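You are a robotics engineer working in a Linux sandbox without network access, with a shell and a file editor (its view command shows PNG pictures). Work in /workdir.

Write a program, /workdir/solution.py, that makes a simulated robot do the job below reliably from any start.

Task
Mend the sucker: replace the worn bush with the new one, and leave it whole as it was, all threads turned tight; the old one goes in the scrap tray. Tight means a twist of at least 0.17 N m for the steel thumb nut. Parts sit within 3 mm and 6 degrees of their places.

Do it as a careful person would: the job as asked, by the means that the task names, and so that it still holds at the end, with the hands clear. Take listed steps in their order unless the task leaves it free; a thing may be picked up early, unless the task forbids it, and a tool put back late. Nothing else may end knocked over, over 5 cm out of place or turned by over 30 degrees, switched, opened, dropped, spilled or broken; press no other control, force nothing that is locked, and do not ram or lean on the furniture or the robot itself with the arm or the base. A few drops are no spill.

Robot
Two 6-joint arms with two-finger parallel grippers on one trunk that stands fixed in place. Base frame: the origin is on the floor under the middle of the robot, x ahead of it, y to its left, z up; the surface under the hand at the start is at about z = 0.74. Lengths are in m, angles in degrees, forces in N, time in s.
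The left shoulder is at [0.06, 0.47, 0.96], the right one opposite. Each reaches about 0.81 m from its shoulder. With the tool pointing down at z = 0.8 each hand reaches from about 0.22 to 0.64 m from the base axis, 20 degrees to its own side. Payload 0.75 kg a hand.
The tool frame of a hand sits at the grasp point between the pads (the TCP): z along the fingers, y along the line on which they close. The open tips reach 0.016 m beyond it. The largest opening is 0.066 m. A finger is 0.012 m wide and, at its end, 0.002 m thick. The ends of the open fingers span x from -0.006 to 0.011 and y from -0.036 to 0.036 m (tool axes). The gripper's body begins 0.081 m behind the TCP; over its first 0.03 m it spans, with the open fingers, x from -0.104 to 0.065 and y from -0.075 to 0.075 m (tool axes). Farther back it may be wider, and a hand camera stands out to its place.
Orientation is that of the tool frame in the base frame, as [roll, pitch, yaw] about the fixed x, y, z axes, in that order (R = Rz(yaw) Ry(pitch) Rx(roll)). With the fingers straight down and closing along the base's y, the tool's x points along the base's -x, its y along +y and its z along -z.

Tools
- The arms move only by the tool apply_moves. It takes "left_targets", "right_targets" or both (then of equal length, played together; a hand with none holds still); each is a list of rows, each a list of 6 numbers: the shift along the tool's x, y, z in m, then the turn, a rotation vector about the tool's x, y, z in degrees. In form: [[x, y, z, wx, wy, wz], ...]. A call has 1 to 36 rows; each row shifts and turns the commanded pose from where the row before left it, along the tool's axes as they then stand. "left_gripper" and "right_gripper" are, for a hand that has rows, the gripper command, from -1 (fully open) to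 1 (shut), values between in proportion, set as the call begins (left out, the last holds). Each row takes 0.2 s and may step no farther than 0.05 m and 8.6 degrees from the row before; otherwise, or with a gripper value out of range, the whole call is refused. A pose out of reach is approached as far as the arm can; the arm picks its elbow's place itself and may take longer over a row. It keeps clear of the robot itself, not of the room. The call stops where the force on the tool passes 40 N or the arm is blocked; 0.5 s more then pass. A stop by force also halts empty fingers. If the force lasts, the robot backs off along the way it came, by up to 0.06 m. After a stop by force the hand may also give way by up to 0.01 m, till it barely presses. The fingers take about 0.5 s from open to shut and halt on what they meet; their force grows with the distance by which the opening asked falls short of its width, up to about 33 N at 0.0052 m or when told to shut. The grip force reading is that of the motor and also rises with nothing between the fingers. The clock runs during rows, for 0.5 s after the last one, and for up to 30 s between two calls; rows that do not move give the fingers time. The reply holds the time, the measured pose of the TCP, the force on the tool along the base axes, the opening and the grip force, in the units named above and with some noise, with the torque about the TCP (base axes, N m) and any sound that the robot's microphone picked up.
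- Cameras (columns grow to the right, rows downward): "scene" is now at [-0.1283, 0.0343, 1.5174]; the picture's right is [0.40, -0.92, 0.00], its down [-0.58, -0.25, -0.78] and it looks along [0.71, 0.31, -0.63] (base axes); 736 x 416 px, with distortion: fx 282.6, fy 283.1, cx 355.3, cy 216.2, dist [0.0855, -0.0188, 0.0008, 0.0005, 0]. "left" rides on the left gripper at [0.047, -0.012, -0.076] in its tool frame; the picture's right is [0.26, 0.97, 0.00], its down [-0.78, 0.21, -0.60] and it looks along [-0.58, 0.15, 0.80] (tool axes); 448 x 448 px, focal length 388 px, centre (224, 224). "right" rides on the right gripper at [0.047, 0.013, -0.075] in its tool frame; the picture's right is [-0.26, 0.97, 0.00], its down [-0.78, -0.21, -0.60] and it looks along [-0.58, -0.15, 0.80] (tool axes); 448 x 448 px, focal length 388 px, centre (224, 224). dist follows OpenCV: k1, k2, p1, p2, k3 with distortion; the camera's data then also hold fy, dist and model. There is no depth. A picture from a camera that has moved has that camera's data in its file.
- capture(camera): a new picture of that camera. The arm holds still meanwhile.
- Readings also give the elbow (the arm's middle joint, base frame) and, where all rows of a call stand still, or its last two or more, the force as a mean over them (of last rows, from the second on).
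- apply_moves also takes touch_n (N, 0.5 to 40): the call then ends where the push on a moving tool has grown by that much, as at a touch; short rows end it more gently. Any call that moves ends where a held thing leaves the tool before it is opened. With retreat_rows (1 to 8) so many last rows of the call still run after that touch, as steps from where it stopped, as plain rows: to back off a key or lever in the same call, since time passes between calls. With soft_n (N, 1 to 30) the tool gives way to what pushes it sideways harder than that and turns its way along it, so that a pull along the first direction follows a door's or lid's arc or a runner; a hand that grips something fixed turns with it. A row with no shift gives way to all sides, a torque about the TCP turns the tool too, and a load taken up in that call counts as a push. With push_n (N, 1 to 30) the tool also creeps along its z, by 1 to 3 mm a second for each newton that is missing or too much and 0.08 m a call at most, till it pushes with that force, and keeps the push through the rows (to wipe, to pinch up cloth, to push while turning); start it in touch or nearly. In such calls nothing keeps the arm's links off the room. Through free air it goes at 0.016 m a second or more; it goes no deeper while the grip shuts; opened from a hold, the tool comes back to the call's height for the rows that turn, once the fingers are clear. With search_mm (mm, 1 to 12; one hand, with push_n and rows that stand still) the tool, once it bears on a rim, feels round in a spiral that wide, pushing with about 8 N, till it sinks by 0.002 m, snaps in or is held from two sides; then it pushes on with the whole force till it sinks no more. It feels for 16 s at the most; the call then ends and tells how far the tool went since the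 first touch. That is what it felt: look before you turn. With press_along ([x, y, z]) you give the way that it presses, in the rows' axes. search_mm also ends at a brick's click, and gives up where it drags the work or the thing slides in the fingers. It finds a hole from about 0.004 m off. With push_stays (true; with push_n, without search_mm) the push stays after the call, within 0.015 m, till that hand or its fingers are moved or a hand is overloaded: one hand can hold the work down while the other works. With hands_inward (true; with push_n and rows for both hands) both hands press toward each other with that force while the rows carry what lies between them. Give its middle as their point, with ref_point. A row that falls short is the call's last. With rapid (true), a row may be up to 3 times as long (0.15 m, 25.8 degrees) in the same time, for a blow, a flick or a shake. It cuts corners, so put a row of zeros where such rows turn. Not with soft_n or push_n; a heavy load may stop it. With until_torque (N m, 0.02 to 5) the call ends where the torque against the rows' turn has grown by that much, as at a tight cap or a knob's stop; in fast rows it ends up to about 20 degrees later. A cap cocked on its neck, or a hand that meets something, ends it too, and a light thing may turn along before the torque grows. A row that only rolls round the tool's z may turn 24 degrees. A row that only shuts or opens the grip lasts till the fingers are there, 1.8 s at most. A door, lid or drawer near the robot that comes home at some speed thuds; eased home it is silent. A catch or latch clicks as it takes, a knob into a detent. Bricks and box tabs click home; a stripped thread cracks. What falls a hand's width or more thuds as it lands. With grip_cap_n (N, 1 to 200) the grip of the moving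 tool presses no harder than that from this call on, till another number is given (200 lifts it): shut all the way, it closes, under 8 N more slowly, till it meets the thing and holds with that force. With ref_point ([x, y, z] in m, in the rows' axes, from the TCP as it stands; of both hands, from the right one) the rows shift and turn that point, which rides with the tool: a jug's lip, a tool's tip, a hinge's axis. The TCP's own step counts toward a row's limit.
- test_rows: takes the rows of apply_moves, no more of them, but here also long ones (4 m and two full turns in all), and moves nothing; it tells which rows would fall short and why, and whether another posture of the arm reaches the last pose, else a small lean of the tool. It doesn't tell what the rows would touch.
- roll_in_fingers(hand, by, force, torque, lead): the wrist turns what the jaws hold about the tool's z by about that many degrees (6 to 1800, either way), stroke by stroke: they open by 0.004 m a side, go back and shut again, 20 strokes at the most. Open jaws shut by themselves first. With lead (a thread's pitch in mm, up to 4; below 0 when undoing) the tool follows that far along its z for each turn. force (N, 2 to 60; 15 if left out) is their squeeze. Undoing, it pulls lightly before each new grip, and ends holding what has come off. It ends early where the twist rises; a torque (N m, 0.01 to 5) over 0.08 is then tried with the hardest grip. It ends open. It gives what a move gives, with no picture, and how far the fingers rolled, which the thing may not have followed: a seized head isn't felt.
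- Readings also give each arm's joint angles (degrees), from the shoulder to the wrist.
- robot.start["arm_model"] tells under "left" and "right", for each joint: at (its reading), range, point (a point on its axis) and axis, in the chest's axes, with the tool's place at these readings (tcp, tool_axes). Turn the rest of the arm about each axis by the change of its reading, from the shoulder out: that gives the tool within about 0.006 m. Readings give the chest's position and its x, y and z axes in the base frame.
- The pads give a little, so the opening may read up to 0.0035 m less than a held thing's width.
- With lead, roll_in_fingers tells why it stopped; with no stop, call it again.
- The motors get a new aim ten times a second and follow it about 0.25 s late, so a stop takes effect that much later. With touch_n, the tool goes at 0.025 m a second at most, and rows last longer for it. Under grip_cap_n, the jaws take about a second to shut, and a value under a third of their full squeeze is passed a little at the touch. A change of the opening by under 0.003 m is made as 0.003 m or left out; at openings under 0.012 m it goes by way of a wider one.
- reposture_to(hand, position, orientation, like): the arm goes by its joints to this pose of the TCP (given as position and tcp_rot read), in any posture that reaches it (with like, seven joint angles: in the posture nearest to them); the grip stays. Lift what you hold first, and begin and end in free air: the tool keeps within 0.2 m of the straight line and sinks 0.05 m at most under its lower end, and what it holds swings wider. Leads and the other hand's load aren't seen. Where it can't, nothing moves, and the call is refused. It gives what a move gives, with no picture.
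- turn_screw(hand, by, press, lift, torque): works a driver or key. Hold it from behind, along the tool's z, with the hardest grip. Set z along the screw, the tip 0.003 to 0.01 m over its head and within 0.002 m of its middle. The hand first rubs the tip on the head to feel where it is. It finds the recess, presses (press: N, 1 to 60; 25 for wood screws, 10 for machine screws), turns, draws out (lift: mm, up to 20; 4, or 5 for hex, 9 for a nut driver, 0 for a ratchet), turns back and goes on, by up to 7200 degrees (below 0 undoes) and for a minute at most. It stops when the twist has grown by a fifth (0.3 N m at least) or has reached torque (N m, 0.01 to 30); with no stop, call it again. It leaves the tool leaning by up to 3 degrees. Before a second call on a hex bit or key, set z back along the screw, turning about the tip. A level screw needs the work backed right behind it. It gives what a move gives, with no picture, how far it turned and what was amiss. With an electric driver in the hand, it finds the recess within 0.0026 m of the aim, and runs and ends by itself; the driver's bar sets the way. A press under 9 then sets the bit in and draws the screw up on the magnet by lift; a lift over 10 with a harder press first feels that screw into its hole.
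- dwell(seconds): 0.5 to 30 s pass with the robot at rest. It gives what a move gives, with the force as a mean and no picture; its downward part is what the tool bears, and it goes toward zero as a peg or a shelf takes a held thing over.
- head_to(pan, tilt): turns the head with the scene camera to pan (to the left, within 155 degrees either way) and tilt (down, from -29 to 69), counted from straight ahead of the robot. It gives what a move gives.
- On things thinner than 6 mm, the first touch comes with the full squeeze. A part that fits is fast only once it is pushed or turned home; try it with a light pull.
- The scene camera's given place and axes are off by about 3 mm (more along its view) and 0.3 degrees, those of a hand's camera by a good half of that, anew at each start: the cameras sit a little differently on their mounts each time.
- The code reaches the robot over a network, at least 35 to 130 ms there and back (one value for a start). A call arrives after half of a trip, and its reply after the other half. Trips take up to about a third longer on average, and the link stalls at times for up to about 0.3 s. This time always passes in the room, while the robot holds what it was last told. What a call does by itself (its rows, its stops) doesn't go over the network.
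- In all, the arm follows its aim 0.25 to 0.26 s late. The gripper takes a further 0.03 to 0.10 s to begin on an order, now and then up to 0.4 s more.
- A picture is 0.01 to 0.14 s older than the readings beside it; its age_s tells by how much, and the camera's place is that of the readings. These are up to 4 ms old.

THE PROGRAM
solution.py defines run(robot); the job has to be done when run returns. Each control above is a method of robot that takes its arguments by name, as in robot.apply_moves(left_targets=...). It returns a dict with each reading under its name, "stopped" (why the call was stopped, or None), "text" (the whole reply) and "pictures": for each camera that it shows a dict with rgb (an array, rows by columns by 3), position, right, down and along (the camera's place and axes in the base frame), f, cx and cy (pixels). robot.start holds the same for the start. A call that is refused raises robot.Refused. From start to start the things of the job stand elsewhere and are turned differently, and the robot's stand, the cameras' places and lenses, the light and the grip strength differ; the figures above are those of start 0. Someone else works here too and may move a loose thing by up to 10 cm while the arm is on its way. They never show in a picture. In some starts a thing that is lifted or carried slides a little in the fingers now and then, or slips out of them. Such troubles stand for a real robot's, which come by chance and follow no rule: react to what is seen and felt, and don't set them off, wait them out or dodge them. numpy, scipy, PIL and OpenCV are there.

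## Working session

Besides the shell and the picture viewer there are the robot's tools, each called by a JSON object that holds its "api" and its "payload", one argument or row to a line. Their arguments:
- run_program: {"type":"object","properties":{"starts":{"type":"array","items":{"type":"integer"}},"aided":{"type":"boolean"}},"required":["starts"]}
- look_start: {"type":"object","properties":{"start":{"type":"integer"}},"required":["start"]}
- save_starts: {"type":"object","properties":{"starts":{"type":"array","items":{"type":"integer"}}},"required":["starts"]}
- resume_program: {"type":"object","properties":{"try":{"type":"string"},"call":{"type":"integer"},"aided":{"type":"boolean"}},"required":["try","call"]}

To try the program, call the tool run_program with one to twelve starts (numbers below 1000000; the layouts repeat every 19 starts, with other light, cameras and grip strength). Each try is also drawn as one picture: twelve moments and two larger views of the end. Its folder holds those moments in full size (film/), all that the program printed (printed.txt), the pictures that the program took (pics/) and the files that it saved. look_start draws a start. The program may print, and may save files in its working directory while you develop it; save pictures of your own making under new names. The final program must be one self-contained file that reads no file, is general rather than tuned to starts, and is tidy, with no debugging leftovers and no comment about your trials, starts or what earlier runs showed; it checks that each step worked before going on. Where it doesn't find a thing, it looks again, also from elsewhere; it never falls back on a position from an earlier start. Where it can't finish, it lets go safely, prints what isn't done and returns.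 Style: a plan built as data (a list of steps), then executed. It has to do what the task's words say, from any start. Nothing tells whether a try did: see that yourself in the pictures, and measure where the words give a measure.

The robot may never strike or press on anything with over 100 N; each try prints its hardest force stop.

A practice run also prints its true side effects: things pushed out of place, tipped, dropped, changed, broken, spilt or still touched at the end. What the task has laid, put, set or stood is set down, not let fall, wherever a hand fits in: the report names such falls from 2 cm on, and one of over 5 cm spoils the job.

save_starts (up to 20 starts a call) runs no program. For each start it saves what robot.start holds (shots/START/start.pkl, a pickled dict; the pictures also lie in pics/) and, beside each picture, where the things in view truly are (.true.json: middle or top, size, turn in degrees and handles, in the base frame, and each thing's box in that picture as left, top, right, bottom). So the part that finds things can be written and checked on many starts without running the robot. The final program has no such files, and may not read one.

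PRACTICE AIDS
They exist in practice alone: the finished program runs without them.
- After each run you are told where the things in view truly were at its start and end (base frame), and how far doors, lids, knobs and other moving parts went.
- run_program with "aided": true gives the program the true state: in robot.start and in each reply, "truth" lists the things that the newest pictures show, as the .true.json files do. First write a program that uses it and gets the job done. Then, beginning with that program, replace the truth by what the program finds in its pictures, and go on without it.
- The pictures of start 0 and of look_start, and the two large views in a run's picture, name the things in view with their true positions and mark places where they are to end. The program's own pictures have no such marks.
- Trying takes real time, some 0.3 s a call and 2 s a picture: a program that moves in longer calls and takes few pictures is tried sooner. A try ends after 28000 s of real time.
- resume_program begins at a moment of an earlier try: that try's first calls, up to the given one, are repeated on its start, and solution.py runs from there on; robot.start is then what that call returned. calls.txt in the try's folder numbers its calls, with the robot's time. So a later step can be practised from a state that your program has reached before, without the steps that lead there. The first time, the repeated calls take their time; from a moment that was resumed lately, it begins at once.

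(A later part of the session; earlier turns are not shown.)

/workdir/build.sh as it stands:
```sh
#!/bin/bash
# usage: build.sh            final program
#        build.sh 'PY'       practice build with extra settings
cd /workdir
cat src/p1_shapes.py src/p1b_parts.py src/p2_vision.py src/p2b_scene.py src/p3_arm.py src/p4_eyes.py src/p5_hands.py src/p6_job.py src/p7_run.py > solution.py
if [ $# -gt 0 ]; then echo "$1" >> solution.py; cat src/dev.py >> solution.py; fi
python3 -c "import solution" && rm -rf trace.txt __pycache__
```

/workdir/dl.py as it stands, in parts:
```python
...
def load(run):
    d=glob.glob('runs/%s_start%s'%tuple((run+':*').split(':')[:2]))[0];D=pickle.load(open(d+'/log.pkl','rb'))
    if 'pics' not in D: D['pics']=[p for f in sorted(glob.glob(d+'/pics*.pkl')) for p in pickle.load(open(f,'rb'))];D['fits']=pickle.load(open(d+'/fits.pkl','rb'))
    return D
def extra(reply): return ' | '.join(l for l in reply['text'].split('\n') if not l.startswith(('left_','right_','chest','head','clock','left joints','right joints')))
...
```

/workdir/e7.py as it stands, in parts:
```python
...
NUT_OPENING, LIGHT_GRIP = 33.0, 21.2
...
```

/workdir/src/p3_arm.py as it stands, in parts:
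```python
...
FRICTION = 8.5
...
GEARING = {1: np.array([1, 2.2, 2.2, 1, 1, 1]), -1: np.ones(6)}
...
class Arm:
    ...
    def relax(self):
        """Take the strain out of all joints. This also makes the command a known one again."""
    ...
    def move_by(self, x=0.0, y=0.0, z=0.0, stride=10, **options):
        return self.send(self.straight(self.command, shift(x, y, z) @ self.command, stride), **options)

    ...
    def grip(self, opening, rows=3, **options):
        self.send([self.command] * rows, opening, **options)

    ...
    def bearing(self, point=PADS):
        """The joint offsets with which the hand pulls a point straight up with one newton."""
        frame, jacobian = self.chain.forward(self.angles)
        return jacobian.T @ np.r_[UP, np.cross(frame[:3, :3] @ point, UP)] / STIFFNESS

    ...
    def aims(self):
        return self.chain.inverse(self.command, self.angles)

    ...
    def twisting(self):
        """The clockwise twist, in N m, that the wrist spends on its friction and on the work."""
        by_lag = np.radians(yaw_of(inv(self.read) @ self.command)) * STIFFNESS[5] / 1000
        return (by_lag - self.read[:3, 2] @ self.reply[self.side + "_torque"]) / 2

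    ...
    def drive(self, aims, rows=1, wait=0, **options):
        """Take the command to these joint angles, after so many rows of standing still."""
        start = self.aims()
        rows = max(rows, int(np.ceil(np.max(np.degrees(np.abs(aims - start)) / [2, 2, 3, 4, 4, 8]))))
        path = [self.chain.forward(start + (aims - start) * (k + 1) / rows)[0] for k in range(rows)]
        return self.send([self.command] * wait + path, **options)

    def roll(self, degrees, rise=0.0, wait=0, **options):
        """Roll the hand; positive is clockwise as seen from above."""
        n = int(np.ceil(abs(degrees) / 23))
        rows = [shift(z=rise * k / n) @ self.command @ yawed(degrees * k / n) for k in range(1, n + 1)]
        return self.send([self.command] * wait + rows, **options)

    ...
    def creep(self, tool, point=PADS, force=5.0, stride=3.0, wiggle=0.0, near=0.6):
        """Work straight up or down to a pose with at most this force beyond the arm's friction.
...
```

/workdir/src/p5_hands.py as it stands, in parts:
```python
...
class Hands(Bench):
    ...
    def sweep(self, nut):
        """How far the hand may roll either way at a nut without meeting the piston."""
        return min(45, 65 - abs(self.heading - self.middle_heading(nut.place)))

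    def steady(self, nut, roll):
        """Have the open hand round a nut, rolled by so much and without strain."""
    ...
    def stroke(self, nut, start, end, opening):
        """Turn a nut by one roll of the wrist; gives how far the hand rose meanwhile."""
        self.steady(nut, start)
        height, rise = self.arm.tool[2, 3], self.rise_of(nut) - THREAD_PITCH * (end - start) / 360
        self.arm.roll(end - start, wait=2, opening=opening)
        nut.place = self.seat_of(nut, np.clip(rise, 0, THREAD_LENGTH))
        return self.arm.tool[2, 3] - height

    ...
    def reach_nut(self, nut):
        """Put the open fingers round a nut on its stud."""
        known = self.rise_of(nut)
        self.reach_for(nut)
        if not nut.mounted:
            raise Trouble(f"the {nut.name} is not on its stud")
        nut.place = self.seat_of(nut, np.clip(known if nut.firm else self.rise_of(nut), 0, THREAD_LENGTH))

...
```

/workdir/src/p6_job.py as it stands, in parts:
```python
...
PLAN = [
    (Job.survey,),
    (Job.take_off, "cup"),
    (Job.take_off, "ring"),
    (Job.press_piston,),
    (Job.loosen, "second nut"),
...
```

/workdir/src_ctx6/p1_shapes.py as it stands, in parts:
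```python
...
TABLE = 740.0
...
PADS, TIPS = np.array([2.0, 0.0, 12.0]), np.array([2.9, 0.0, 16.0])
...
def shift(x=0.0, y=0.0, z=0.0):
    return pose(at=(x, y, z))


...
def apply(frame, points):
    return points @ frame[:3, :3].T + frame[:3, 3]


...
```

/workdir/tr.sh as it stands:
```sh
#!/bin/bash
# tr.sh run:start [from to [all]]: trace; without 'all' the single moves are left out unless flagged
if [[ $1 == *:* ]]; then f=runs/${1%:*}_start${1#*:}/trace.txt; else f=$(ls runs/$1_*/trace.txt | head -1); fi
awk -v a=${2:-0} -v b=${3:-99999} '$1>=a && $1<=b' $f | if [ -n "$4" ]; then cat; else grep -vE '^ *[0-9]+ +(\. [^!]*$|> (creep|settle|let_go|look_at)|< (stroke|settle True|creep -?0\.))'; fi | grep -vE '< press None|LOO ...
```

```bash
cd /workdir && ./tr.sh 038:15 129 165 all | sed -E 's/lag \[[^]]*\]//' | cut -c1-100; echo; ./tr.sh 038:15 232 250 all | sed -E 's/lag \[[^]]*\]//' | cut -c1-100
```

```text
130 pads [-46.6 -2 75.8] hd -91  eff -4.4 w 38.5 g 0 F [8 -4 2] Tz 0.01 tw 0.01 
130 < creep 0.80
130 > settle @[-42.7 0 87]
131 pads [-47.7 0.2 76] hd -91  eff -4.8 w 38.5 g 0 F [4 -2 2] Tz 0.02 tw 0.01 
132 pads [-46 -0.2 75.9] hd -90  eff -5.0 w 38.5 g 0 F [1 0 2] Tz -0.08 tw -0.02 
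133 pads [-45 1.9 76.1] hd -135  eff -0.6 w 32.5 g 0 F [7 -3 -0] Tz 0.03 tw 0.09 
134 pads [-46 -0.7 75.9] hd -47  eff -1.9 w 22.6 g 33 F [0 0 0] Tz -0.26 tw -0.26 
134 < stroke 45 -45 rose -0.1 rise 0.2
135 pads [-45.6 1.1 75.9] hd -135  eff -0.9 w 33.3 g 0 F [-6 3 -2] Tz 0.05 tw 0.07 
136 pads [-46.6 -1.1 75.8] hd -47  eff -1.2 w 22.6 g 33 F [-8 5 -1] Tz -0.26 tw -0.25 
136 < stroke 45 -45 rose -0.0 rise 0.5
137 pads [-45.3 1.4 76.1] hd -135  eff -0.5 w 33.3 g 0 F [0 0 -2] Tz 0.01 tw 0.03 
138 pads [-45.7 -0.5 76.8] hd -47  eff -0.8 w 22.6 g 33 F [-13 6 -0] Tz -0.18 tw -0.22 
138 < stroke 45 -45 rose 0.8 rise 0.8
138 > wrench first nut -1
139 pads [-45.9 1.2 76.7] hd -115  eff -0.4 w 33.3 g 0 F [7 -3 -1] Tz -0.03 tw 0.03 
140 pads [-45.6 1.6 76.2] hd -107  eff 0.1 w 33.3 g 0 F [14 -7 -1] Tz -0.05 tw -0.00 
141 pads [-46 0.4 76.1] hd -107  eff -0.0 w 22.4 g 32 F [0 0 1] Tz 0.04 tw 0.02 
142 pads [-45.9 0.3 76.1] hd -105  eff -0.5 w 22.4 g 33 F [3 -2 -0] Tz -0.27 tw -0.22 
143 pads [-45.7 0.2 76.2] hd -103  eff -0.0 w 22.4 g 33 F [-3 2 -1] Tz -0.38 tw -0.36 
144 pads [-45.2 1 75.7] hd -101  eff -0.2 w 33.3 g 0 F [11 -5 -1] Tz -0.07 tw -0.02 
144 < wrench 0.36
146 pads [-44 2.3 76.2] hd -135  eff -0.8 w 33.3 g 0 F [7 -4 -2] Tz 0.02 tw 0.05 
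147 pads [-46.8 -1.3 76.1] hd -47  eff -0.7 w 22.4 g 32 F [-12 6 0] Tz -0.2 tw -0.20 
147 < stroke 45 -45 rose -0.1 rise 0.2
148 pads [-45.9 1.8 76.2] hd -135  eff -0.8 w 33.3 g 0 F [2 -1 -0] Tz -0.08 tw -0.00 
149 pads [-57.6 -11.6 76.7] hd -46  eff -3.9 w 6.2 g 33 F [-17 11 16] Tz -0.13 tw -0.10 
149 < stroke 45 -45 rose 0.4 rise 0.5
151 pads [-56.3 -9.1 77] hd -46  eff 0.1 w 18.2 g 0 F [-5 3 -1] Tz -0.01 tw -0.01 
151 > settle @[-43 0 88.1] tries=4
152 pads [-55.6 -8.2 76.9] hd -49  eff -2.2 w 18.7 g 1 F [1 1 3] Tz -0.12 tw -0.04 
153 pads [-54.9 -7.5 77] hd -52  eff -4.1 w 18.5 g 1 F [-15 10 2] Tz -0.13 tw -0.03 
154 pads [-54.8 -7.2 76.6] hd -54  eff -2.7 w 18.7 g 6 F [-32 19 4] Tz 0.05 tw 0.10 
155 pads [-55.2 -7.1 76.7] hd -55  eff -2.0 w 18.5 g 5 F [-18 10 5] Tz 0.13 tw 0.20 
156 > settle @[-43 0 88.1] tries=4
158 pads [-56.3 -8.1 77.3] hd -56  eff 0.7 w 16.9 g 0 F [-7 3 -2] Tz 0.01 tw -0.00 
159 pads [-56.2 -6.9 77.2] hd -58  eff 0.5 w 17.2 g 1 F [8 -1 2] Tz 0.1 tw 0.13 
160 pads [-56.3 -6.4 76.8] hd -59  eff -1.1 w 17.4 g 1 F [11 -2 5] Tz 0.1 tw 0.20 
161 pads [-56.3 -6 76.8] hd -61  eff -1.9 w 17.7 g 2 F [-8 6 4] Tz 0.08 tw 0.18 
162 > settle @[-43 0 88.1] tries=4
163 pads [-56.8 -5.6 76.9] hd -63  eff -0.8 w 17.4 g 2 F [1 2 3] Tz 0.08 tw 0.15 
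164 pads [-56.6 -5.1 76.7] hd -66  eff -2.5 w 17.9 g 3 F [-4 5 3] Tz -0.1 tw 0.01 
165 pads [-56.4 -4.7 76.8] hd -68  eff -4.1 w 18.2 g 4 F [-14 9 1] Tz -0.01 tw 0.11 

232 pads [-45.9 0.2 81.4] hd -90  eff -8.4 w 38.2 g 0 F [3 -1 4] Tz -0.01 tw 0.03 
233 < sight 0.67/695 corr [-0.2 -0.3 -0.1] [0 0.2 -0]
233 < locate first nut True 0.62/110 foot [-44.3 -0.1 67.4] mid [-44.4 0] tilt 1.4 | true [-45 0] fo
233 > creep @[-42.5 0 86.9] force=3 near=1
234 pads [-45.4 -0.1 77.8] hd -90  eff -7.0 w 38.2 g 0 F [2 0 5] Tz -0.04 tw 0.01 
235 pads [-44.2 0.9 75.3] hd -90  eff -6.9 w 38.2 g 0 F [3 -2 4] Tz -0.03 tw 0.02 
235 < creep 0.45
235 > settle @[-42.5 0 86.9]
236 pads [-44.9 0.2 74.4] hd -135  eff 1.6 w 33.3 g 0 F [-6 3 -4] Tz 0.03 tw 0.05 
237 pads [-45.2 -0.6 74.9] hd -46  eff 1.6 w 22.4 g 33 F [1 0 -0] Tz -0.01 tw -0.00 
237 < stroke 45 -45 rose 0.5 rise 0.2
238 pads [-45.2 1.5 75] hd -135  eff 2.1 w 33.3 g 0 F [2 -1 -2] Tz 0.02 tw 0.04 
239 pads [-46.2 -1.5 75] hd -46  eff 1.1 w 22.4 g 33 F [-6 3 1] Tz -0.01 tw -0.00 
239 < stroke 45 -45 rose 0.0 rise 0.5
241 pads [-45.1 2.5 74.3] hd -135  eff 2.1 w 33.3 g 0 F [12 -5 -2] Tz 0.03 tw 0.06 
242 pads [-46.3 -1.4 74.1] hd -46  eff 2.1 w 22.1 g 33 F [-5 2 -1] Tz -0.06 tw -0.05 
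242 < stroke 45 -45 rose -0.2 rise 0.8
242 > wrench first nut -1
243 pads [-45.3 0.7 73.9] hd -115  eff 2.3 w 33.3 g 0 F [4 -2 -4] Tz -0.03 tw 0.03 
244 pads [-45.8 -0.1 73.9] hd -108  eff 2.6 w 33.3 g 0 F [7 -4 -3] Tz 0.0 tw -0.01 
245 pads [-45.7 0.1 73.9] hd -108  eff 2.3 w 22.4 g 33 F [16 -8 0] Tz -0.02 tw 0.00 
246 pads [-45.6 0.1 73.9] hd -104  eff 2.3 w 22.4 g 33 F [16 -7 -0] Tz -0.12 tw -0.04 
247 pads [-45.7 0.2 73.9] hd -101  eff 2.4 w 22.4 g 33 F [17 -8 2] Tz -0.1 tw -0.04 
248 pads [-45.6 0.1 73.9] hd -97  eff 2.4 w 22.4 g 33 F [12 -5 0] Tz -0.11 tw -0.07 
249 pads [-45.4 -0.2 73.9] hd -94  eff 2.1 w 22.4 g 33 F [16 -8 1] Tz -0.1 tw -0.03 
250 pads [-45.4 -0.2 73.9] hd -90  eff 2.3 w 22.4 g 33 F [11 -6 1] Tz -0.13 tw -0.08 
```

```bash
cd /workdir && cat > src/e6.py <<'E'
TRIES=2
def probe(job, name, steps=9):
    nut, arm = job.parts[name], job.arm
    job.reach_nut(nut)
    job.steady(nut, 25); arm.roll(-8); f = arm.twisting(); arm.grip(0); out = []
    for _ in range(steps):
        arm.roll(-3); out.append(f'{100 * (f - arm.twisting()):.0f}')
    arm.grip(NUT_OPENING); arm.move_by(z=30)
    r = job.robot.capture(camera='left')
    print(name[:3], ' '.join(out), [t['yaw'] for t in r['truth'] if 'nut' in t['name'] and 'centre' in t])
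def spin(job, name, n):
    nut = job.parts[name]; job.reach_nut(nut)
    for _ in range(n): job.stroke(nut, job.sweep(nut), -job.sweep(nut), 0)
E
cp src/e6.py src/e7.py; echo 'PLAN[4:] = [(probe, "second nut"), (probe, "first nut"), (spin, "second nut", 4), (probe, "first nut", 5)]' >> src/e6.py;  echo 'PLAN[4:] = [(spin, "second nut", 4), (probe, "first nut"), (probe, "first nut")]' >> src/e7.py; ./build.sh "$(cat src/e6.py)"
```

```text
(no output)
```

{"api": "run_program", "payload": {
  "starts": [11,17,15],
  "aided": true
}}

```text
start 11: the program ran to its end; ended at 207 s after 172 calls; force stops 0; side effects: none; picture: runs/039_start11/film.png
truly, at the start (base frame, m): new bush middle [0.601, 0.119, 0.755], turned 163.0 degrees; blue cover plate middle [0.54, 0.17, 0.804], turned -90.0 degrees; steel thumb nut middle [0.54, 0.215, 0.814], turned -90.0 degrees; steel thumb nut middle [0.54, 0.125, 0.814], turned -90.0 degrees; red sucker cup middle [0.54, 0.17, 0.847], turned -90.0 degrees; scrap tray top [0.27, -0.11, 0.744], turned -101.0 degrees; scrap tray middle [0.27, -0.11, 0.752], turned -101.0 degrees
truly, at the end (base frame, m): sucker piston middle [0.54, 0.171, 0.803], turned -92.0 degrees; new bush middle [0.601, 0.119, 0.755], turned 163.0 degrees; blue cover plate middle [0.541, 0.171, 0.804], turned -90.0 degrees; white spacer ring middle [0.47, 0.29, 0.746], turned -82.0 degrees; steel thumb nut middle [0.54, 0.215, 0.814], turned -49.0 degrees; steel thumb nut middle [0.54, 0.125, 0.815], turned 169.0 degrees; red sucker cup middle [0.425, 0.235, 0.748], turned -91.0 degrees; worn bush middle [0.54, 0.17, 0.793], turned -90.0 degrees; scrap tray top [0.27, -0.11, 0.744], turned -101.0 degrees; leaflet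 middle [0.859, 0.101, 0.873], turned -77.0 degrees; scrap tray middle [0.27, -0.11, 0.752], turned -101.0 degrees
sec 18 12 9 10 10 14 7 10 8 [-90.0, -64.0]
fir 16 15 10 5 8 4 3 4 2 [-64.0, -64.0]
fir 3 3 -1 -2 -0 [-49.0, 169.0]
The sucker is mended, and the worn bush is in the scrap tray.

calls 172 pictures 28 real 195 clock 207.2

start 17: the program ran to its end; ended at 214 s after 174 calls; force stops 0; side effects: none; picture: runs/039_start17/film.png
truly, at the start (base frame, m): new bush middle [0.621, 0.075, 0.755], turned 72.0 degrees; blue cover plate middle [0.54, 0.17, 0.804], turned -90.0 degrees; steel thumb nut middle [0.54, 0.215, 0.814], turned -90.0 degrees; steel thumb nut middle [0.54, 0.125, 0.814], turned -90.0 degrees; red sucker cup middle [0.54, 0.17, 0.847], turned -90.0 degrees; scrap tray top [0.487, 0.043, 0.744], turned -56.0 degrees; scrap tray middle [0.487, 0.043, 0.752], turned -56.0 degrees
truly, at the end (base frame, m): sucker piston middle [0.54, 0.17, 0.803], turned -92.0 degrees; new bush middle [0.621, 0.075, 0.755], turned 72.0 degrees; blue cover plate middle [0.54, 0.17, 0.804], turned -90.0 degrees; white spacer ring middle [0.405, 0.177, 0.746], turned -98.0 degrees; steel thumb nut middle [0.54, 0.215, 0.814], turned -76.0 degrees; steel thumb nut middle [0.54, 0.125, 0.815], turned 169.0 degrees; red sucker cup middle [0.433, 0.24, 0.748], turned -89.0 degrees; worn bush middle [0.54, 0.17, 0.793], turned -90.0 degrees; scrap tray top [0.487, 0.043, 0.744], turned -56.0 degrees; scrap tray middle [0.487, 0.043, 0.752], turned -56.0 degrees; leaflet middle [0.889, 0.232, 0.873], turned -84.0 degrees
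sec 20 19 10 7 14 7 11 13 10 [-90.0, -63.0]
fir 23 30 38 46 38 32 27 24 17 [-89.0, -63.0]
fir 16 9 6 3 -1 [-76.0, 169.0]
The sucker is mended, and the worn bush is in the scrap tray.

calls 174 pictures 28 real 201 clock 214.2

start 15: the program ran to its end; ended at 227 s after 189 calls; force stops 0; side effects: none; picture: runs/039_start15/film.png
truly, at the start (base frame, m): sucker piston middle [0.54, 0.17, 0.802], turned -90.0 degrees; new bush middle [0.605, 0.106, 0.755], turned -56.0 degrees; blue cover plate middle [0.54, 0.17, 0.804], turned -90.0 degrees; white spacer ring middle [0.54, 0.17, 0.832], turned -90.0 degrees; steel thumb nut middle [0.54, 0.215, 0.814], turned -90.0 degrees; steel thumb nut middle [0.54, 0.125, 0.814], turned -90.0 degrees; red sucker cup middle [0.54, 0.17, 0.847], turned -90.0 degrees; worn bush middle [0.54, 0.17, 0.793], turned -90.0 degrees; scrap tray top [0.27, -0.11, 0.744], turned -101.0 degrees; scrap tray middle [0.27, -0.11, 0.752], turned -101.0 degrees
truly, at the end (base frame, m): sucker piston middle [0.54, 0.171, 0.803], turned -88.0 degrees; new bush middle [0.605, 0.106, 0.755], turned -56.0 degrees; blue cover plate middle [0.54, 0.17, 0.804], turned -90.0 degrees; white spacer ring middle [0.408, 0.178, 0.746], turned -99.0 degrees; steel thumb nut middle [0.54, 0.215, 0.814], turned -166.0 degrees; steel thumb nut middle [0.54, 0.125, 0.815], turned -146.0 degrees; red sucker cup middle [0.433, 0.24, 0.748], turned -89.0 degrees; worn bush middle [0.54, 0.17, 0.793], turned -90.0 degrees; scrap tray top [0.27, -0.11, 0.744], turned -101.0 degrees; leaflet middle [0.831, 0.2, 0.873], turned -92.0 degrees; scrap tray middle [0.27, -0.11, 0.752], turned -101.0 degrees
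sec 13 10 5 11 13 10 9 7 8 [-90.0, -63.0]
fir 19 -8 11 8 17 29 33 38 36 [-167.0, -62.0]
fir 25 27 20 13 21 [-166.0, -146.0]
The sucker is mended, and the worn bush is in the scrap tray.

calls 189 pictures 28 real 223 clock 226.8
```

```bash
cd /workdir && ./build.sh "$(cat src/e7.py)"
```

```text
(no output)
```

{"api": "run_program", "payload": {
  "starts": [11,17,15],
  "aided": true
}}

```text
start 11: the program ran to its end; ended at 193 s after 159 calls; force stops 0; side effects: none; picture: runs/040_start11/film.png
truly, at the start (base frame, m): new bush middle [0.601, 0.119, 0.755], turned 163.0 degrees; blue cover plate middle [0.54, 0.17, 0.804], turned -90.0 degrees; steel thumb nut middle [0.54, 0.215, 0.814], turned -90.0 degrees; steel thumb nut middle [0.54, 0.125, 0.814], turned -90.0 degrees; red sucker cup middle [0.54, 0.17, 0.847], turned -90.0 degrees; scrap tray top [0.27, -0.11, 0.744], turned -101.0 degrees; scrap tray middle [0.27, -0.11, 0.752], turned -101.0 degrees
truly, at the end (base frame, m): sucker piston middle [0.54, 0.171, 0.803], turned -87.0 degrees; new bush middle [0.601, 0.119, 0.755], turned 163.0 degrees; blue cover plate middle [0.54, 0.17, 0.804], turned -91.0 degrees; white spacer ring middle [0.47, 0.291, 0.746], turned -77.0 degrees; steel thumb nut middle [0.54, 0.215, 0.814], turned -37.0 degrees; steel thumb nut middle [0.54, 0.125, 0.815], turned -107.0 degrees; red sucker cup middle [0.427, 0.235, 0.748], turned -90.0 degrees; worn bush middle [0.54, 0.17, 0.793], turned -90.0 degrees; scrap tray top [0.27, -0.11, 0.744], turned -101.0 degrees; leaflet middle [0.859, 0.101, 0.873], turned -77.0 degrees; scrap tray middle [0.27, -0.11, 0.752], turned -101.0 degrees
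fir 24 17 8 8 7 4 6 4 8 [-65.0, -107.0]
fir 2 8 7 4 -1 11 3 8 9 [-37.0, -107.0]
The sucker is mended, and the worn bush is in the scrap tray.

calls 159 pictures 25 real 190 clock 192.7

start 17: the program ran to its end; ended at 186 s after 149 calls; force stops 0; side effects: none; picture: runs/040_start17/film.png
truly, at the start (base frame, m): new bush middle [0.621, 0.075, 0.755], turned 72.0 degrees; blue cover plate middle [0.54, 0.17, 0.804], turned -90.0 degrees; steel thumb nut middle [0.54, 0.215, 0.814], turned -90.0 degrees; steel thumb nut middle [0.54, 0.125, 0.814], turned -90.0 degrees; red sucker cup middle [0.54, 0.17, 0.847], turned -90.0 degrees; scrap tray top [0.487, 0.043, 0.744], turned -56.0 degrees; scrap tray middle [0.487, 0.043, 0.752], turned -56.0 degrees
truly, at the end (base frame, m): sucker piston middle [0.54, 0.17, 0.803], turned -83.0 degrees; new bush middle [0.621, 0.075, 0.755], turned 72.0 degrees; blue cover plate middle [0.54, 0.17, 0.804], turned -90.0 degrees; white spacer ring middle [0.404, 0.177, 0.746], turned -98.0 degrees; steel thumb nut middle [0.54, 0.215, 0.814], turned -37.0 degrees; steel thumb nut middle [0.54, 0.125, 0.815], turned 139.0 degrees; red sucker cup middle [0.431, 0.241, 0.748], turned -89.0 degrees; worn bush middle [0.54, 0.17, 0.793], turned -90.0 degrees; scrap tray top [0.487, 0.043, 0.744], turned -56.0 degrees; scrap tray middle [0.487, 0.043, 0.752], turned -56.0 degrees; leaflet middle [0.889, 0.232, 0.873], turned -84.0 degrees
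fir 20 13 9 8 3 4 1 1 3 [-64.0, 139.0]
fir 2 -1 0 2 1 -1 0 0 2 [-37.0, 139.0]
The sucker is mended, and the worn bush is in the scrap tray.

calls 149 pictures 25 real 177 clock 185.4

start 15: the program ran to its end; ended at 204 s after 169 calls; force stops 0; side effects: none; picture: runs/040_start15/film.png
truly, at the start (base frame, m): sucker piston middle [0.54, 0.17, 0.802], turned -90.0 degrees; new bush middle [0.605, 0.106, 0.755], turned -56.0 degrees; blue cover plate middle [0.54, 0.17, 0.804], turned -90.0 degrees; white spacer ring middle [0.54, 0.17, 0.832], turned -90.0 degrees; steel thumb nut middle [0.54, 0.215, 0.814], turned -90.0 degrees; steel thumb nut middle [0.54, 0.125, 0.814], turned -90.0 degrees; red sucker cup middle [0.54, 0.17, 0.847], turned -90.0 degrees; worn bush middle [0.54, 0.17, 0.793], turned -90.0 degrees; scrap tray top [0.27, -0.11, 0.744], turned -101.0 degrees; scrap tray middle [0.27, -0.11, 0.752], turned -101.0 degrees
truly, at the end (base frame, m): sucker piston middle [0.54, 0.171, 0.803], turned -87.0 degrees; new bush middle [0.605, 0.106, 0.755], turned -56.0 degrees; blue cover plate middle [0.54, 0.17, 0.804], turned -90.0 degrees; white spacer ring middle [0.409, 0.175, 0.746], turned -97.0 degrees; steel thumb nut middle [0.54, 0.215, 0.814], turned -36.0 degrees; steel thumb nut middle [0.54, 0.125, 0.815], turned -163.0 degrees; red sucker cup middle [0.434, 0.239, 0.748], turned -89.0 degrees; worn bush middle [0.54, 0.17, 0.793], turned -90.0 degrees; scrap tray top [0.27, -0.11, 0.744], turned -101.0 degrees; leaflet middle [0.831, 0.2, 0.873], turned -92.0 degrees; scrap tray middle [0.27, -0.11, 0.752], turned -101.0 degrees
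fir 14 9 6 5 5 2 -0 -1 -5 [-64.0, -163.0]
fir -2 -2 -1 -0 -2 1 -0 -0 -0 [-36.0, -163.0]
The sucker is mended, and the worn bush is in the scrap tray.

calls 169 pictures 25 real 203 clock 203.6
```

```bash
cd /workdir && for s in 15 17; do n=$(grep -m1 "probe first" runs/039_start$s/trace.txt | awk '{print $1}'); ./tr.sh 039:$s $((n+4)) $((n+24)) all | sed -E 's/lag \[[^]]*\]//' | cut -c1-120; echo; done; python3 - <<'E'
from dl import *
for run in ('039:15','039:17'):
  D=load(run)
  for n,name,kw,r in D['log']:
    if r.get('truth') and name=='capture' and n>88:
        print(n,[(t['name'][:4],t['centre'],t['foot_top_z'],t['yaw'],t['tilt']) for t in r['truth'] if 'centre' in t and ('plate' in t['name'] or 'nut' in t['name'])][:2])
E
```

```text
128 < sight 0.66/699 corr [0.1 0.1 0.1] [-0.1 0.4 -0]
128 < locate first nut True 0.71/110 foot [-44.5 0.1 67.5] mid [-44.6 0] tilt 0.9 | true [-45 0] foot 68 tilt 0 yaw -90
128 > creep @[-42.6 0 87] force=3 near=1
129 pads [-44.8 -1.3 78.7] hd -91  eff -8.2 w 38.2 g 0 F [-1 0 4] Tz -0.06 tw -0.03 
130 pads [-45.1 0.4 75.4] hd -90  eff -6.9 w 38.2 g 0 F [2 -1 4] Tz -0.01 tw 0.01 
130 < creep 0.40
130 > settle @[-42.6 0 87]
131 pads [-45 1 74.3] hd -115  eff 1.3 w 33.3 g 0 F [11 -5 -1] Tz -0.06 tw 0.00 
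132 pads [-45.2 0.5 74.3] hd -108  eff 0.8 w 33.3 g 0 F [-2 1 -2] Tz 0.0 tw -0.04 
133 pads [-45.3 -0.1 74.1] hd -108  eff 1.2 w 22.4 g 33 F [2 -2 -0] Tz -0.07 tw -0.06 
134 pads [-45.4 -0.1 74] hd -106  eff 1.4 w 22.4 g 33 F [-1 1 -0] Tz -0.27 tw -0.24 
136 pads [-45.3 -0.3 74.9] hd -102  eff -0.3 w 22.6 g 33 F [-8 4 0] Tz 0.1 tw 0.04 
137 pads [-45.5 -0.3 74.9] hd -100  eff 0.1 w 22.6 g 33 F [0 0 -0] Tz -0.19 tw -0.16 
138 pads [-45.7 -0.1 74.9] hd -97  eff -0.2 w 22.6 g 33 F [1 0 0] Tz -0.11 tw -0.12 
139 pads [-45.7 -0.2 74.8] hd -94  eff -0.2 w 22.4 g 33 F [1 -1 0] Tz -0.23 tw -0.21 
140 pads [-45.6 -0.3 74.8] hd -92  eff -0.1 w 22.4 g 32 F [-6 3 -0] Tz -0.33 tw -0.33 
141 pads [-45.6 -0.4 74.9] hd -89  eff 0.3 w 22.4 g 33 F [-8 4 1] Tz -0.37 tw -0.37 
142 pads [-45.6 -0.3 74.9] hd -87  eff -0.1 w 22.6 g 33 F [-3 2 -1] Tz -0.42 tw -0.42 
143 pads [-45.8 -0.4 74.9] hd -84  eff -0.1 w 22.6 g 33 F [2 0 -0] Tz -0.43 tw -0.40 
144 pads [-45.5 -0.6 75] hd -81  eff 0.1 w 32.8 g 0 F [11 -6 -0] Tz -0.06 tw -0.02 
145 pads [-47.6 -3.8 94] hd -81  eff 5.7 w 32.8 g 0 F [0 0 -9] Tz 0.0 tw -0.01 
146 == 6 @call 146 clock 171.8
146 ##### spin second nut 4
146 > reach_for second nut
146 < stance (-60.36,9)
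147 pads [43.9 0.3 102.6] hd -60  eff -5.9 w 38.7 g 0 F [4 -2 4] Tz -0.03 tw -0.00 
148 < sight 0.65/283 corr [0.2 0.2 0.1] [0.1 -0.1 -0.1]
148 < locate second nut True 0.59/111 foot [44.7 -0.1 68.6] mid [44.8 -0.1] tilt 0.5 | true [45 0] foot 68 tilt 0 yaw -6

113 pads [-44.6 0.1 82.3] hd -90  eff -5.3 w 38.3 g 0 F [1 -2 4] Tz -0.02 tw 0.01 
114 < sight 0.62/680 corr [0.1 -0.2 -0.1] [0 0.1 0]
114 < locate first nut True 0.66/110 foot [-44.6 0.1 67.7] mid [-44.7 0] tilt 0.9 | true [-45 0] foot 68 tilt 0 yaw -90
114 > creep @[-42.7 0 87.2] force=3 near=1
115 pads [-44.7 -0.6 78.7] hd -90  eff -4.2 w 38.3 g 0 F [2 -2 4] Tz 0.01 tw 0.03 
116 pads [-45 -1.1 76.2] hd -90  eff -4.0 w 38.3 g 0 F [2 0 4] Tz 0.04 tw 0.05 
117 pads [-46.5 -1.3 72.3] hd -90  eff -3.9 w 38.3 g 0 F [6 -3 4] Tz 0.05 tw 0.05 
117 < creep -2.86
117 > settle @[-42.7 0 87.2]
118 pads [-46.4 -0.9 72.2] hd -90  eff -3.8 w 38.2 g 0 F [8 -4 4] Tz -0.04 tw 0.00 
119 pads [-45.6 0 72.3] hd -90  eff -4.5 w 38.5 g 0 F [6 -3 4] Tz 0.02 tw 0.03 
120 pads [-45.3 -1.1 72.6] hd -115  eff 1.2 w 33.5 g 0 F [3 -2 -2] Tz 0.01 tw 0.04 
120 > creep @[-43 0 87.6] force=2 stride=2 near=2
121 pads [-44.2 0.6 75.6] hd -115  eff 5.8 w 33.5 g 0 F [-2 1 -5] Tz 0.02 tw 0.00 
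121 < creep 0.04
121 > settle @[-43 0 87.6] tries=4
123 pads [-44.1 0.2 75.5] hd -107  eff -0.4 w 33.5 g 0 F [2 -1 -0] Tz 0.01 tw 0.00 
124 pads [-44.3 -0.6 75.5] hd -107  eff -0.3 w 22.3 g 33 F [-5 2 0] Tz 0.03 tw 0.00 
125 pads [-44.3 -0.6 75.5] hd -106  eff -0.4 w 22.3 g 33 F [3 -1 0] Tz -0.23 tw -0.23 
126 pads [-44.4 -0.4 75.5] hd -103  eff -0.4 w 22.3 g 33 F [8 -3 -0] Tz -0.31 tw -0.30 
127 pads [-44.5 -0.4 75.5] hd -101  eff -0.6 w 22.3 g 33 F [10 -5 0] Tz -0.4 tw -0.38 
128 pads [-44.2 -0.4 75.5] hd -98  eff -0.9 w 22.7 g 33 F [-2 2 -0] Tz -0.52 tw -0.46 
129 pads [-44.1 -0.5 75.5] hd -95  eff -1.0 w 22.7 g 33 F [-11 6 -0] Tz -0.35 tw -0.38 
130 pads [-44.1 -0.4 75.5] hd -91  eff -0.5 w 22.9 g 32 F [-10 6 -0] Tz -0.28 tw -0.32 
131 pads [-43.8 -0.2 75.6] hd -88  eff -0.7 w 22.9 g 32 F [-12 6 1] Tz -0.23 tw -0.27 
132 pads [-43.9 -0.3 75.8] hd -85  eff -0.5 w 22.9 g 33 F [-13 7 0] Tz -0.17 tw -0.23 
133 pads [-44.1 -0.3 76] hd -82  eff -0.5 w 22.7 g 33 F [-13 7 -1] Tz -0.11 tw -0.17 

124 [('blue', [0.54, 0.17, 0.804], [0.8, 0.808], -90.0, 0), ('stee', [0.54, 0.215, 0.814], [0.808, 0.82], -90.0, 0)]
126 [('blue', [0.54, 0.17, 0.804], [0.8, 0.808], -90.0, 0), ('stee', [0.54, 0.215, 0.814], [0.808, 0.82], -90.0, 0)]
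128 [('blue', [0.54, 0.17, 0.804], [0.8, 0.808], -90.0, 0), ('stee', [0.54, 0.215, 0.814], [0.808, 0.82], -90.0, 0)]
146 [('blue', [0.54, 0.17, 0.804], [0.8, 0.808], -90.0, 0), ('stee', [0.54, 0.215, 0.814], [0.808, 0.82], -167.0, 0)]
148 [('blue', [0.54, 0.17, 0.804], [0.8, 0.808], -90.0, 0), ('stee', [0.54, 0.215, 0.814], [0.808, 0.82], -167.0, 0)]
150 [('blue', [0.54, 0.17, 0.804], [0.8, 0.808], -90.0, 0), ('stee', [0.54, 0.215, 0.814], [0.808, 0.82], -167.0, 0)]
164 [('blue', [0.54, 0.17, 0.804], [0.8, 0.808], -90.0, 0), ('stee', [0.54, 0.215, 0.814], [0.808, 0.82], -167.0, 0)]
166 [('blue', [0.54, 0.17, 0.804], [0.8, 0.808], -90.0, 0), ('stee', [0.54, 0.215, 0.814], [0.808, 0.82], -167.0, 0)]
189 [('blue', [0.54, 0.17, 0.804], [0.8, 0.808], -90.0, 0), ('stee', [0.54, 0.215, 0.814], [0.808, 0.82], -166.0, 0)]
89 [('blue', [0.54, 0.17, 0.804], [0.8, 0.808], -90.0, 0), ('stee', [0.54, 0.215, 0.814], [0.808, 0.82], -90.0, 0)]
91 [('blue', [0.54, 0.17, 0.804], [0.8, 0.808], -90.0, 0), ('stee', [0.54, 0.215, 0.814], [0.808, 0.82], -90.0, 0)]
109 [('blue', [0.54, 0.17, 0.804], [0.8, 0.808], -90.0, 0), ('stee', [0.54, 0.215, 0.814], [0.808, 0.82], -90.0, 0)]
112 [('blue', [0.54, 0.17, 0.804], [0.8, 0.808], -90.0, 0), ('stee', [0.54, 0.215, 0.814], [0.808, 0.82], -90.0, 0)]
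114 [('blue', [0.54, 0.17, 0.804], [0.8, 0.808], -90.0, 0), ('stee', [0.54, 0.215, 0.814], [0.808, 0.82], -90.0, 0)]
136 [('blue', [0.54, 0.17, 0.804], [0.8, 0.808], -90.0, 0), ('stee', [0.54, 0.215, 0.814], [0.808, 0.82], -89.0, 0)]
138 [('blue', [0.54, 0.17, 0.804], [0.8, 0.808], -90.0, 0), ('stee', [0.54, 0.215, 0.814], [0.808, 0.82], -89.0, 0)]
140 [('blue', [0.54, 0.17, 0.804], [0.8, 0.808], -90.0, 0), ('stee', [0.54, 0.215, 0.814], [0.808, 0.82], -89.0, 0)]
157 [('blue', [0.54, 0.17, 0.804], [0.8, 0.808], -90.0, 0), ('stee', [0.54, 0.215, 0.814], [0.808, 0.82], -89.0, 0)]
159 [('blue', [0.54, 0.17, 0.804], [0.8, 0.808], -90.0, 0), ('stee', [0.54, 0.215, 0.814], [0.808, 0.82], -89.0, 0)]
174 [('blue', [0.54, 0.17, 0.804], [0.8, 0.808], -90.0, 0), ('stee', [0.54, 0.215, 0.814], [0.808, 0.82], -76.0, 0)]
```

```bash
cd /workdir && python3 - <<'E'
from dl import *
D=load('039:15')
for n,name,kw,r in D['log']:
    if 134<=n<=136: print(n,name,r['clock'],r['left_ft_force'],r['left_torque'],r['left_tcp_rot'],r['left_position'],extra(r)[:300])
import collections
for run in ('038:3','038:15'):
  D=load(run)
  for n,name,kw,r in D['log']:
    if r.get('stopped'): print(run,n,name,r['left_ft_force'],r['stopped'][:100])
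E
```

```text
134 apply_moves 161.6 [-0.8, 1.0, -0.4] [0.17, 0.13, -0.27] [-179.6, 5.5, 73.2] [0.5385, 0.2135, 0.8283] 
135 apply_moves 163.1 [6.6, -4.4, 0.3] [0.02, 0.24, 0.0] [-179.2, 5.4, 77.3] [0.5385, 0.2133, 0.8291] stopped in row 1 (left hand): the held thing left the tool; the commanded pose is now the measured one
136 reposture_to 163.9 [-7.5, 3.5, 0.5] [-0.27, -0.35, 0.1] [-179.2, 5.4, 77.3] [0.5384, 0.2134, 0.8291] 
038:3 367 apply_moves [5.0, -3.0, -1.6] stopped in row 2 (left hand): the force on the tool passed its limit at 40 N (the readings are from 
038:3 394 apply_moves [-4.6, 2.7, -2.3] stopped in row 15 (left hand): the held thing left the tool; the commanded pose is now the measured 
038:3 411 apply_moves [-4.0, 3.5, -0.8] stopped in row 1 (left hand): the held thing left the tool; the commanded pose is now the measured o
038:3 596 apply_moves [-11.1, 7.0, 0.9] stopped in row 2 (left hand): the force on the tool passed its limit at 42 N (the readings are from 
038:3 625 apply_moves [-10.2, 8.4, 0.8] stopped in row 3 (left hand): the force on the tool passed its limit at 42 N (the readings are from 
038:3 640 apply_moves [-13.1, 8.9, 0.3] stopped in row 3 (left hand): the force on the tool passed its limit at 40 N (the readings are from 
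038:3 645 apply_moves [1.4, 0.2, 3.4] stopped in row 2 (left hand): the force on the tool passed its limit at 40 N (the readings are from 
038:3 796 apply_moves [-7.0, 1.1, -0.8] stopped in row 4 (left hand): the held thing left the tool; the commanded pose is now the measured o
038:15 150 apply_moves [6.2, -2.7, 0.2] stopped in row 1 (left hand): the force on the tool passed its limit at 40 N (the readings are from 
038:15 157 apply_moves [-0.9, 2.1, -0.2] stopped in row 1 (left hand): the held thing left the tool; the commanded pose is now the measured o
038:15 168 apply_moves [3.7, -1.1, 3.5] stopped in row 5 (left hand): the held thing left the tool; the commanded pose is now the measured o
038:15 183 apply_moves [7.7, -4.6, 0.5] stopped in row 1 (left hand): the force on the tool passed its limit at 41 N (the readings are from 
038:15 189 reposture_to [5.9, -3.2, 1.2] stopped (left hand): the held thing left the tool; the commanded pose is now the measured one
038:15 218 apply_moves [0.3, 1.9, 2.6] stopped in row 6 (left hand): the force on the tool passed its limit at 64 N (the readings are from 
038:15 641 apply_moves [15.2, -8.5, 4.0] stopped in row 1 (left hand): the force on the tool passed its limit at 40 N (the readings are from 
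038:15 950 apply_moves [0.4, -0.4, 0.8] stopped in row 3 (left hand): the held thing left the tool; the commanded pose is now the measured o
038:15 962 apply_moves [0.2, 0.0, 1.2] stopped in row 2 (left hand): the held thing left the tool; the commanded pose is now the measured o
038:15 975 apply_moves [0.9, -0.9, -0.2] stopped in row 3 (left hand): the held thing left the tool; the commanded pose is now the measured o
038:15 988 apply_moves [5.8, -3.1, -0.5] stopped in row 3 (left hand): the held thing left the tool; the commanded pose is now the measured o
```

```bash
cd /workdir && cat > src/e8.py <<'E'
TRIES=1
def probe(job, name):
    nut, arm = job.parts[name], job.arm
    job.reach_nut(nut)
    for pull in (0, 0, 6, 14, 0):
        job.steady(nut, 25); arm.roll(-8); f = arm.twisting(); arm.grip(0); out = []
        if pull: arm.drive(arm.aims() + (FRICTION + pull * GEARING[1]) * arm.bearing(), 2)
        for _ in range(6):
            arm.roll(-3); out.append(f'{100 * (f - arm.twisting()):.0f}')
            if f - arm.twisting() > 0.36: break
        F = arm.reply['left_ft_force']
        arm.relax(); arm.grip(NUT_OPENING)
        r = job.robot.capture(camera='scene')
        print(name[:3], pull, F, ' '.join(out), [t['yaw'] for t in r['truth'] if 'nut' in t['name'] and 'centre' in t])
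    arm.move_by(z=30)
PLAN[6:] = [(probe, "first nut")]
E
./build.sh "$(cat src/e8.py; echo 'RESUME=("039_start17",6)')"; grep "==" runs/039_start17/trace.txt runs/039_start15/trace.txt | tail -14
```

```text
runs/039_start17/trace.txt:  87 == 4 @call 87 clock 114.4
runs/039_start17/trace.txt: 109 == 5 @call 109 clock 137.3
runs/039_start17/trace.txt: 136 == 6 @call 136 clock 165.1
runs/039_start17/trace.txt: 155 == 7 @call 155 clock 191.3
runs/039_start17/trace.txt: 174 == end @call 174 clock 214.2
runs/039_start15/trace.txt:   0 == 0 @call 0 clock 0.0
runs/039_start15/trace.txt:  11 == 1 @call 11 clock 21.8
runs/039_start15/trace.txt:  37 == 2 @call 37 clock 53.5
runs/039_start15/trace.txt:  63 == 3 @call 63 clock 85.5
runs/039_start15/trace.txt:  84 == 4 @call 84 clock 110.3
runs/039_start15/trace.txt: 124 == 5 @call 124 clock 147.9
runs/039_start15/trace.txt: 146 == 6 @call 146 clock 171.8
runs/039_start15/trace.txt: 162 == 7 @call 162 clock 197.1
runs/039_start15/trace.txt: 189 == end @call 189 clock 226.8
```

{"api": "resume_program", "payload": {
  "try": "039_start17",
  "call": 136,
  "aided": true
}}

```text
start 17: the program ran to its end; ended at 231 s after 71 calls; force stops 0; side effects: none; picture: runs/041_start17/film.png
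truly, at the start (base frame, m): new bush middle [0.621, 0.075, 0.755], turned 72.0 degrees; blue cover plate middle [0.54, 0.17, 0.804], turned -90.0 degrees; steel thumb nut middle [0.54, 0.215, 0.814], turned -90.0 degrees; steel thumb nut middle [0.54, 0.125, 0.814], turned -90.0 degrees; red sucker cup middle [0.54, 0.17, 0.847], turned -90.0 degrees; scrap tray top [0.487, 0.043, 0.744], turned -56.0 degrees; scrap tray middle [0.487, 0.043, 0.752], turned -56.0 degrees
truly, at the end (base frame, m): sucker piston middle [0.54, 0.17, 0.803], turned -92.0 degrees; new bush middle [0.621, 0.075, 0.755], turned 72.0 degrees; blue cover plate middle [0.54, 0.17, 0.804], turned -90.0 degrees; white spacer ring middle [0.405, 0.177, 0.746], turned -98.0 degrees; steel thumb nut middle [0.54, 0.215, 0.814], turned -88.0 degrees; steel thumb nut middle [0.54, 0.125, 0.814], turned -63.0 degrees; red sucker cup middle [0.433, 0.24, 0.748], turned -89.0 degrees; worn bush middle [0.54, 0.17, 0.793], turned -90.0 degrees; scrap tray top [0.487, 0.043, 0.744], turned -56.0 degrees; scrap tray middle [0.487, 0.043, 0.752], turned -56.0 degrees; leaflet middle [0.889, 0.232, 0.873], turned -84.0 degrees
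fir 0 [-5.5, 3.7, 0.1] 22 29 46 [-89.0, -63.0]
fir 0 [15.2, -7.7, 1.8] 16 28 37 [-89.0, -63.0]
fir 6 [11.8, -5.5, -14.3] 8 18 27 24 19 19 [-89.0, -63.0]
fir 14 [0.6, 1.8, -28.9] 6 3 31 16 19 4 [-88.0, -63.0]
fir 0 [8.6, -3.1, 2.0] 12 26 29 42 [-88.0, -63.0]
The sucker is mended, and the worn bush is in the scrap tray.

calls 207 pictures 7 real 59 clock 230.6
```

```bash
cd /workdir && cat > src/e8.py <<'E'
TRIES=1
def probe(job, name):
    nut, arm = job.parts[name], job.arm
    job.reach_nut(nut)
    for pull in (0, 8, 0, 15, 0):
        job.steady(nut, 25); arm.roll(-8); f = arm.twisting(); out = []
        if pull: arm.creep(shift(z=-10) @ arm.tool, force=pull)
        z = apply(arm.tool, PADS)[2] - TABLE
        arm.grip(0)
        for _ in range(6):
            arm.roll(-3); out.append(f'{100 * (f - arm.twisting()):.0f}')
            if f - arm.twisting() > 0.36 + pull * .02: break
        F = arm.reply['left_ft_force']
        arm.relax(); arm.grip(NUT_OPENING)
        r = job.robot.capture(camera='scene')
        print(name[:3], pull, round(z, 1), F, ' '.join(out), [t['yaw'] for t in r['truth'] if 'nut' in t['name'] and 'centre' in t])
    arm.move_by(z=30)
PLAN[6:] = [(probe, "first nut")]
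E
./build.sh "$(cat src/e8.py; echo 'RESUME=("039_start17",6)')"
```

```text
(no output)
```

{"api": "resume_program", "payload": {
  "try": "039_start17",
  "call": 136,
  "aided": true
}}

```text
start 17: the program ran to its end; ended at 241 s after 85 calls; force stops 0; side effects: none; picture: runs/042_start17/film.png
truly, at the start (base frame, m): new bush middle [0.621, 0.075, 0.755], turned 72.0 degrees; blue cover plate middle [0.54, 0.17, 0.804], turned -90.0 degrees; steel thumb nut middle [0.54, 0.215, 0.814], turned -90.0 degrees; steel thumb nut middle [0.54, 0.125, 0.814], turned -90.0 degrees; red sucker cup middle [0.54, 0.17, 0.847], turned -90.0 degrees; scrap tray top [0.487, 0.043, 0.744], turned -56.0 degrees; scrap tray middle [0.487, 0.043, 0.752], turned -56.0 degrees
truly, at the end (base frame, m): sucker piston middle [0.54, 0.17, 0.803], turned -92.0 degrees; new bush middle [0.621, 0.075, 0.755], turned 72.0 degrees; blue cover plate middle [0.54, 0.169, 0.804], turned -89.0 degrees; white spacer ring middle [0.405, 0.177, 0.746], turned -98.0 degrees; steel thumb nut middle [0.54, 0.215, 0.814], turned -27.0 degrees; steel thumb nut middle [0.54, 0.125, 0.814], turned -63.0 degrees; red sucker cup middle [0.433, 0.24, 0.748], turned -89.0 degrees; worn bush middle [0.54, 0.17, 0.793], turned -90.0 degrees; scrap tray top [0.487, 0.043, 0.744], turned -56.0 degrees; scrap tray middle [0.487, 0.043, 0.752], turned -56.0 degrees; leaflet middle [0.889, 0.232, 0.873], turned -84.0 degrees
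fir 0 73.9 [6.1, -2.2, 0.7] 20 28 39 [-89.0, -63.0]
fir 8 72.6 [-2.6, 1.3, 15.2] 30 31 50 45 43 41 [-79.0, -63.0]
fir 0 76.0 [0.4, 1.2, -0.1] 20 9 6 -0 3 5 [-62.0, -63.0]
fir 15 72.3 [11.2, -6.9, 21.8] 12 13 14 11 13 18 [-45.0, -63.0]
fir 0 72.6 [6.5, -2.7, -0.3] 2 -0 1 1 0 2 [-27.0, -63.0]
The sucker is mended, and the worn bush is in the scrap tray.

calls 221 pictures 7 real 76 clock 241.2
```

```bash
cd /workdir && ./build.sh "$(cat src/e8.py; echo 'RESUME=("039_start15",6)')"
```

```text
(no output)
```

{"api": "resume_program", "payload": {
  "try": "039_start15",
  "call": 146,
  "aided": true
}}

```text
start 15: the program ran to its end; ended at 255 s after 92 calls; force stops 0; side effects: none; picture: runs/043_start15/film.png
truly, at the start (base frame, m): sucker piston middle [0.54, 0.17, 0.802], turned -90.0 degrees; new bush middle [0.605, 0.106, 0.755], turned -56.0 degrees; blue cover plate middle [0.54, 0.17, 0.804], turned -90.0 degrees; white spacer ring middle [0.54, 0.17, 0.832], turned -90.0 degrees; steel thumb nut middle [0.54, 0.215, 0.814], turned -90.0 degrees; steel thumb nut middle [0.54, 0.125, 0.814], turned -90.0 degrees; red sucker cup middle [0.54, 0.17, 0.847], turned -90.0 degrees; worn bush middle [0.54, 0.17, 0.793], turned -90.0 degrees; scrap tray top [0.27, -0.11, 0.744], turned -101.0 degrees; scrap tray middle [0.27, -0.11, 0.752], turned -101.0 degrees
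truly, at the end (base frame, m): sucker piston middle [0.54, 0.17, 0.803], turned -88.0 degrees; new bush middle [0.605, 0.106, 0.755], turned -56.0 degrees; blue cover plate middle [0.54, 0.17, 0.804], turned -90.0 degrees; white spacer ring middle [0.408, 0.178, 0.746], turned -99.0 degrees; steel thumb nut middle [0.54, 0.215, 0.814], turned -164.0 degrees; steel thumb nut middle [0.54, 0.125, 0.814], turned -62.0 degrees; red sucker cup middle [0.433, 0.24, 0.748], turned -89.0 degrees; worn bush middle [0.54, 0.17, 0.793], turned -90.0 degrees; scrap tray top [0.27, -0.11, 0.744], turned -101.0 degrees; leaflet middle [0.831, 0.2, 0.873], turned -92.0 degrees; scrap tray middle [0.27, -0.11, 0.752], turned -101.0 degrees
fir 0 78.5 [6.0, -3.0, 0.3] 17 17 16 13 18 26 [-166.0, -62.0]
fir 8 71.4 [-11.4, 6.5, 14.8] 32 32 29 26 29 36 [-166.0, -62.0]
fir 0 73.2 [4.6, -2.8, 0.4] 19 25 19 12 16 27 [-165.0, -62.0]
fir 15 71.3 [0.5, 0.0, 23.0] 37 40 42 34 36 33 [-165.0, -62.0]
fir 0 73.2 [11.7, -5.2, 0.1] 27 19 16 14 8 20 [-164.0, -62.0]
The sucker is mended, and the worn bush is in the scrap tray.

calls 238 pictures 7 real 99 clock 254.7
```

```bash
cd /workdir && cat > src/e9.py <<'E'
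TRIES=1
def probe(job, name, seq):
    nut, arm = job.parts[name], job.arm
    job.reach_nut(nut)
    for way, pull in seq:
        job.steady(nut, -25 * way); out = []
        if pull: arm.creep(shift(z=-10) @ arm.tool, force=pull)
        arm.roll(8 * way); f = arm.twisting()
        z = apply(arm.tool, PADS)[2] - TABLE
        arm.grip(0)
        for _ in range(12):
            arm.roll(2.5 * way); out.append(f'{100 * way * (arm.twisting() - f):.0f}')
            if way * (arm.twisting() - f) > 0.3 + (way < 0): break
        F = arm.reply['left_ft_force']
        arm.relax(); arm.grip(NUT_OPENING)
        r = job.robot.capture(camera='scene')
        print(name[:3], way, pull, round(z, 1), F[2], round(f, 2), '|', ' '.join(out), [t['yaw'] for t in r['truth'] if 'nut' in t['name'] and 'centre' in t])
    arm.move_by(z=30)
T = [(1, 0), (1, 8), (1, 0)]
PLAN[15:] = [(probe, "second nut", T), (probe, "first nut", T), (probe, "second nut", [(-1, 0)]), (probe, "first nut", [(-1, 8)])]
E
./build.sh "$(cat src/e9.py; echo 'RESUME=("038_start11",15)')"; grep "== 1[5-9]" runs/038_start11/trace.txt runs/038_start7/trace.txt
```

```text
runs/038_start11/trace.txt: 762 == 15 @call 762 clock 1034.3
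runs/038_start11/trace.txt: 777 == 16 @call 777 clock 1051.3
runs/038_start11/trace.txt: 790 == 17 @call 790 clock 1068.3
runs/038_start11/trace.txt: 831 == 18 @call 831 clock 1112.9
runs/038_start7/trace.txt: 770 == 15 @call 770 clock 1179.3
runs/038_start7/trace.txt: 790 == 16 @call 790 clock 1204.4
runs/038_start7/trace.txt: 806 == 17 @call 806 clock 1224.2
runs/038_start7/trace.txt: 846 == 18 @call 846 clock 1269.8
```

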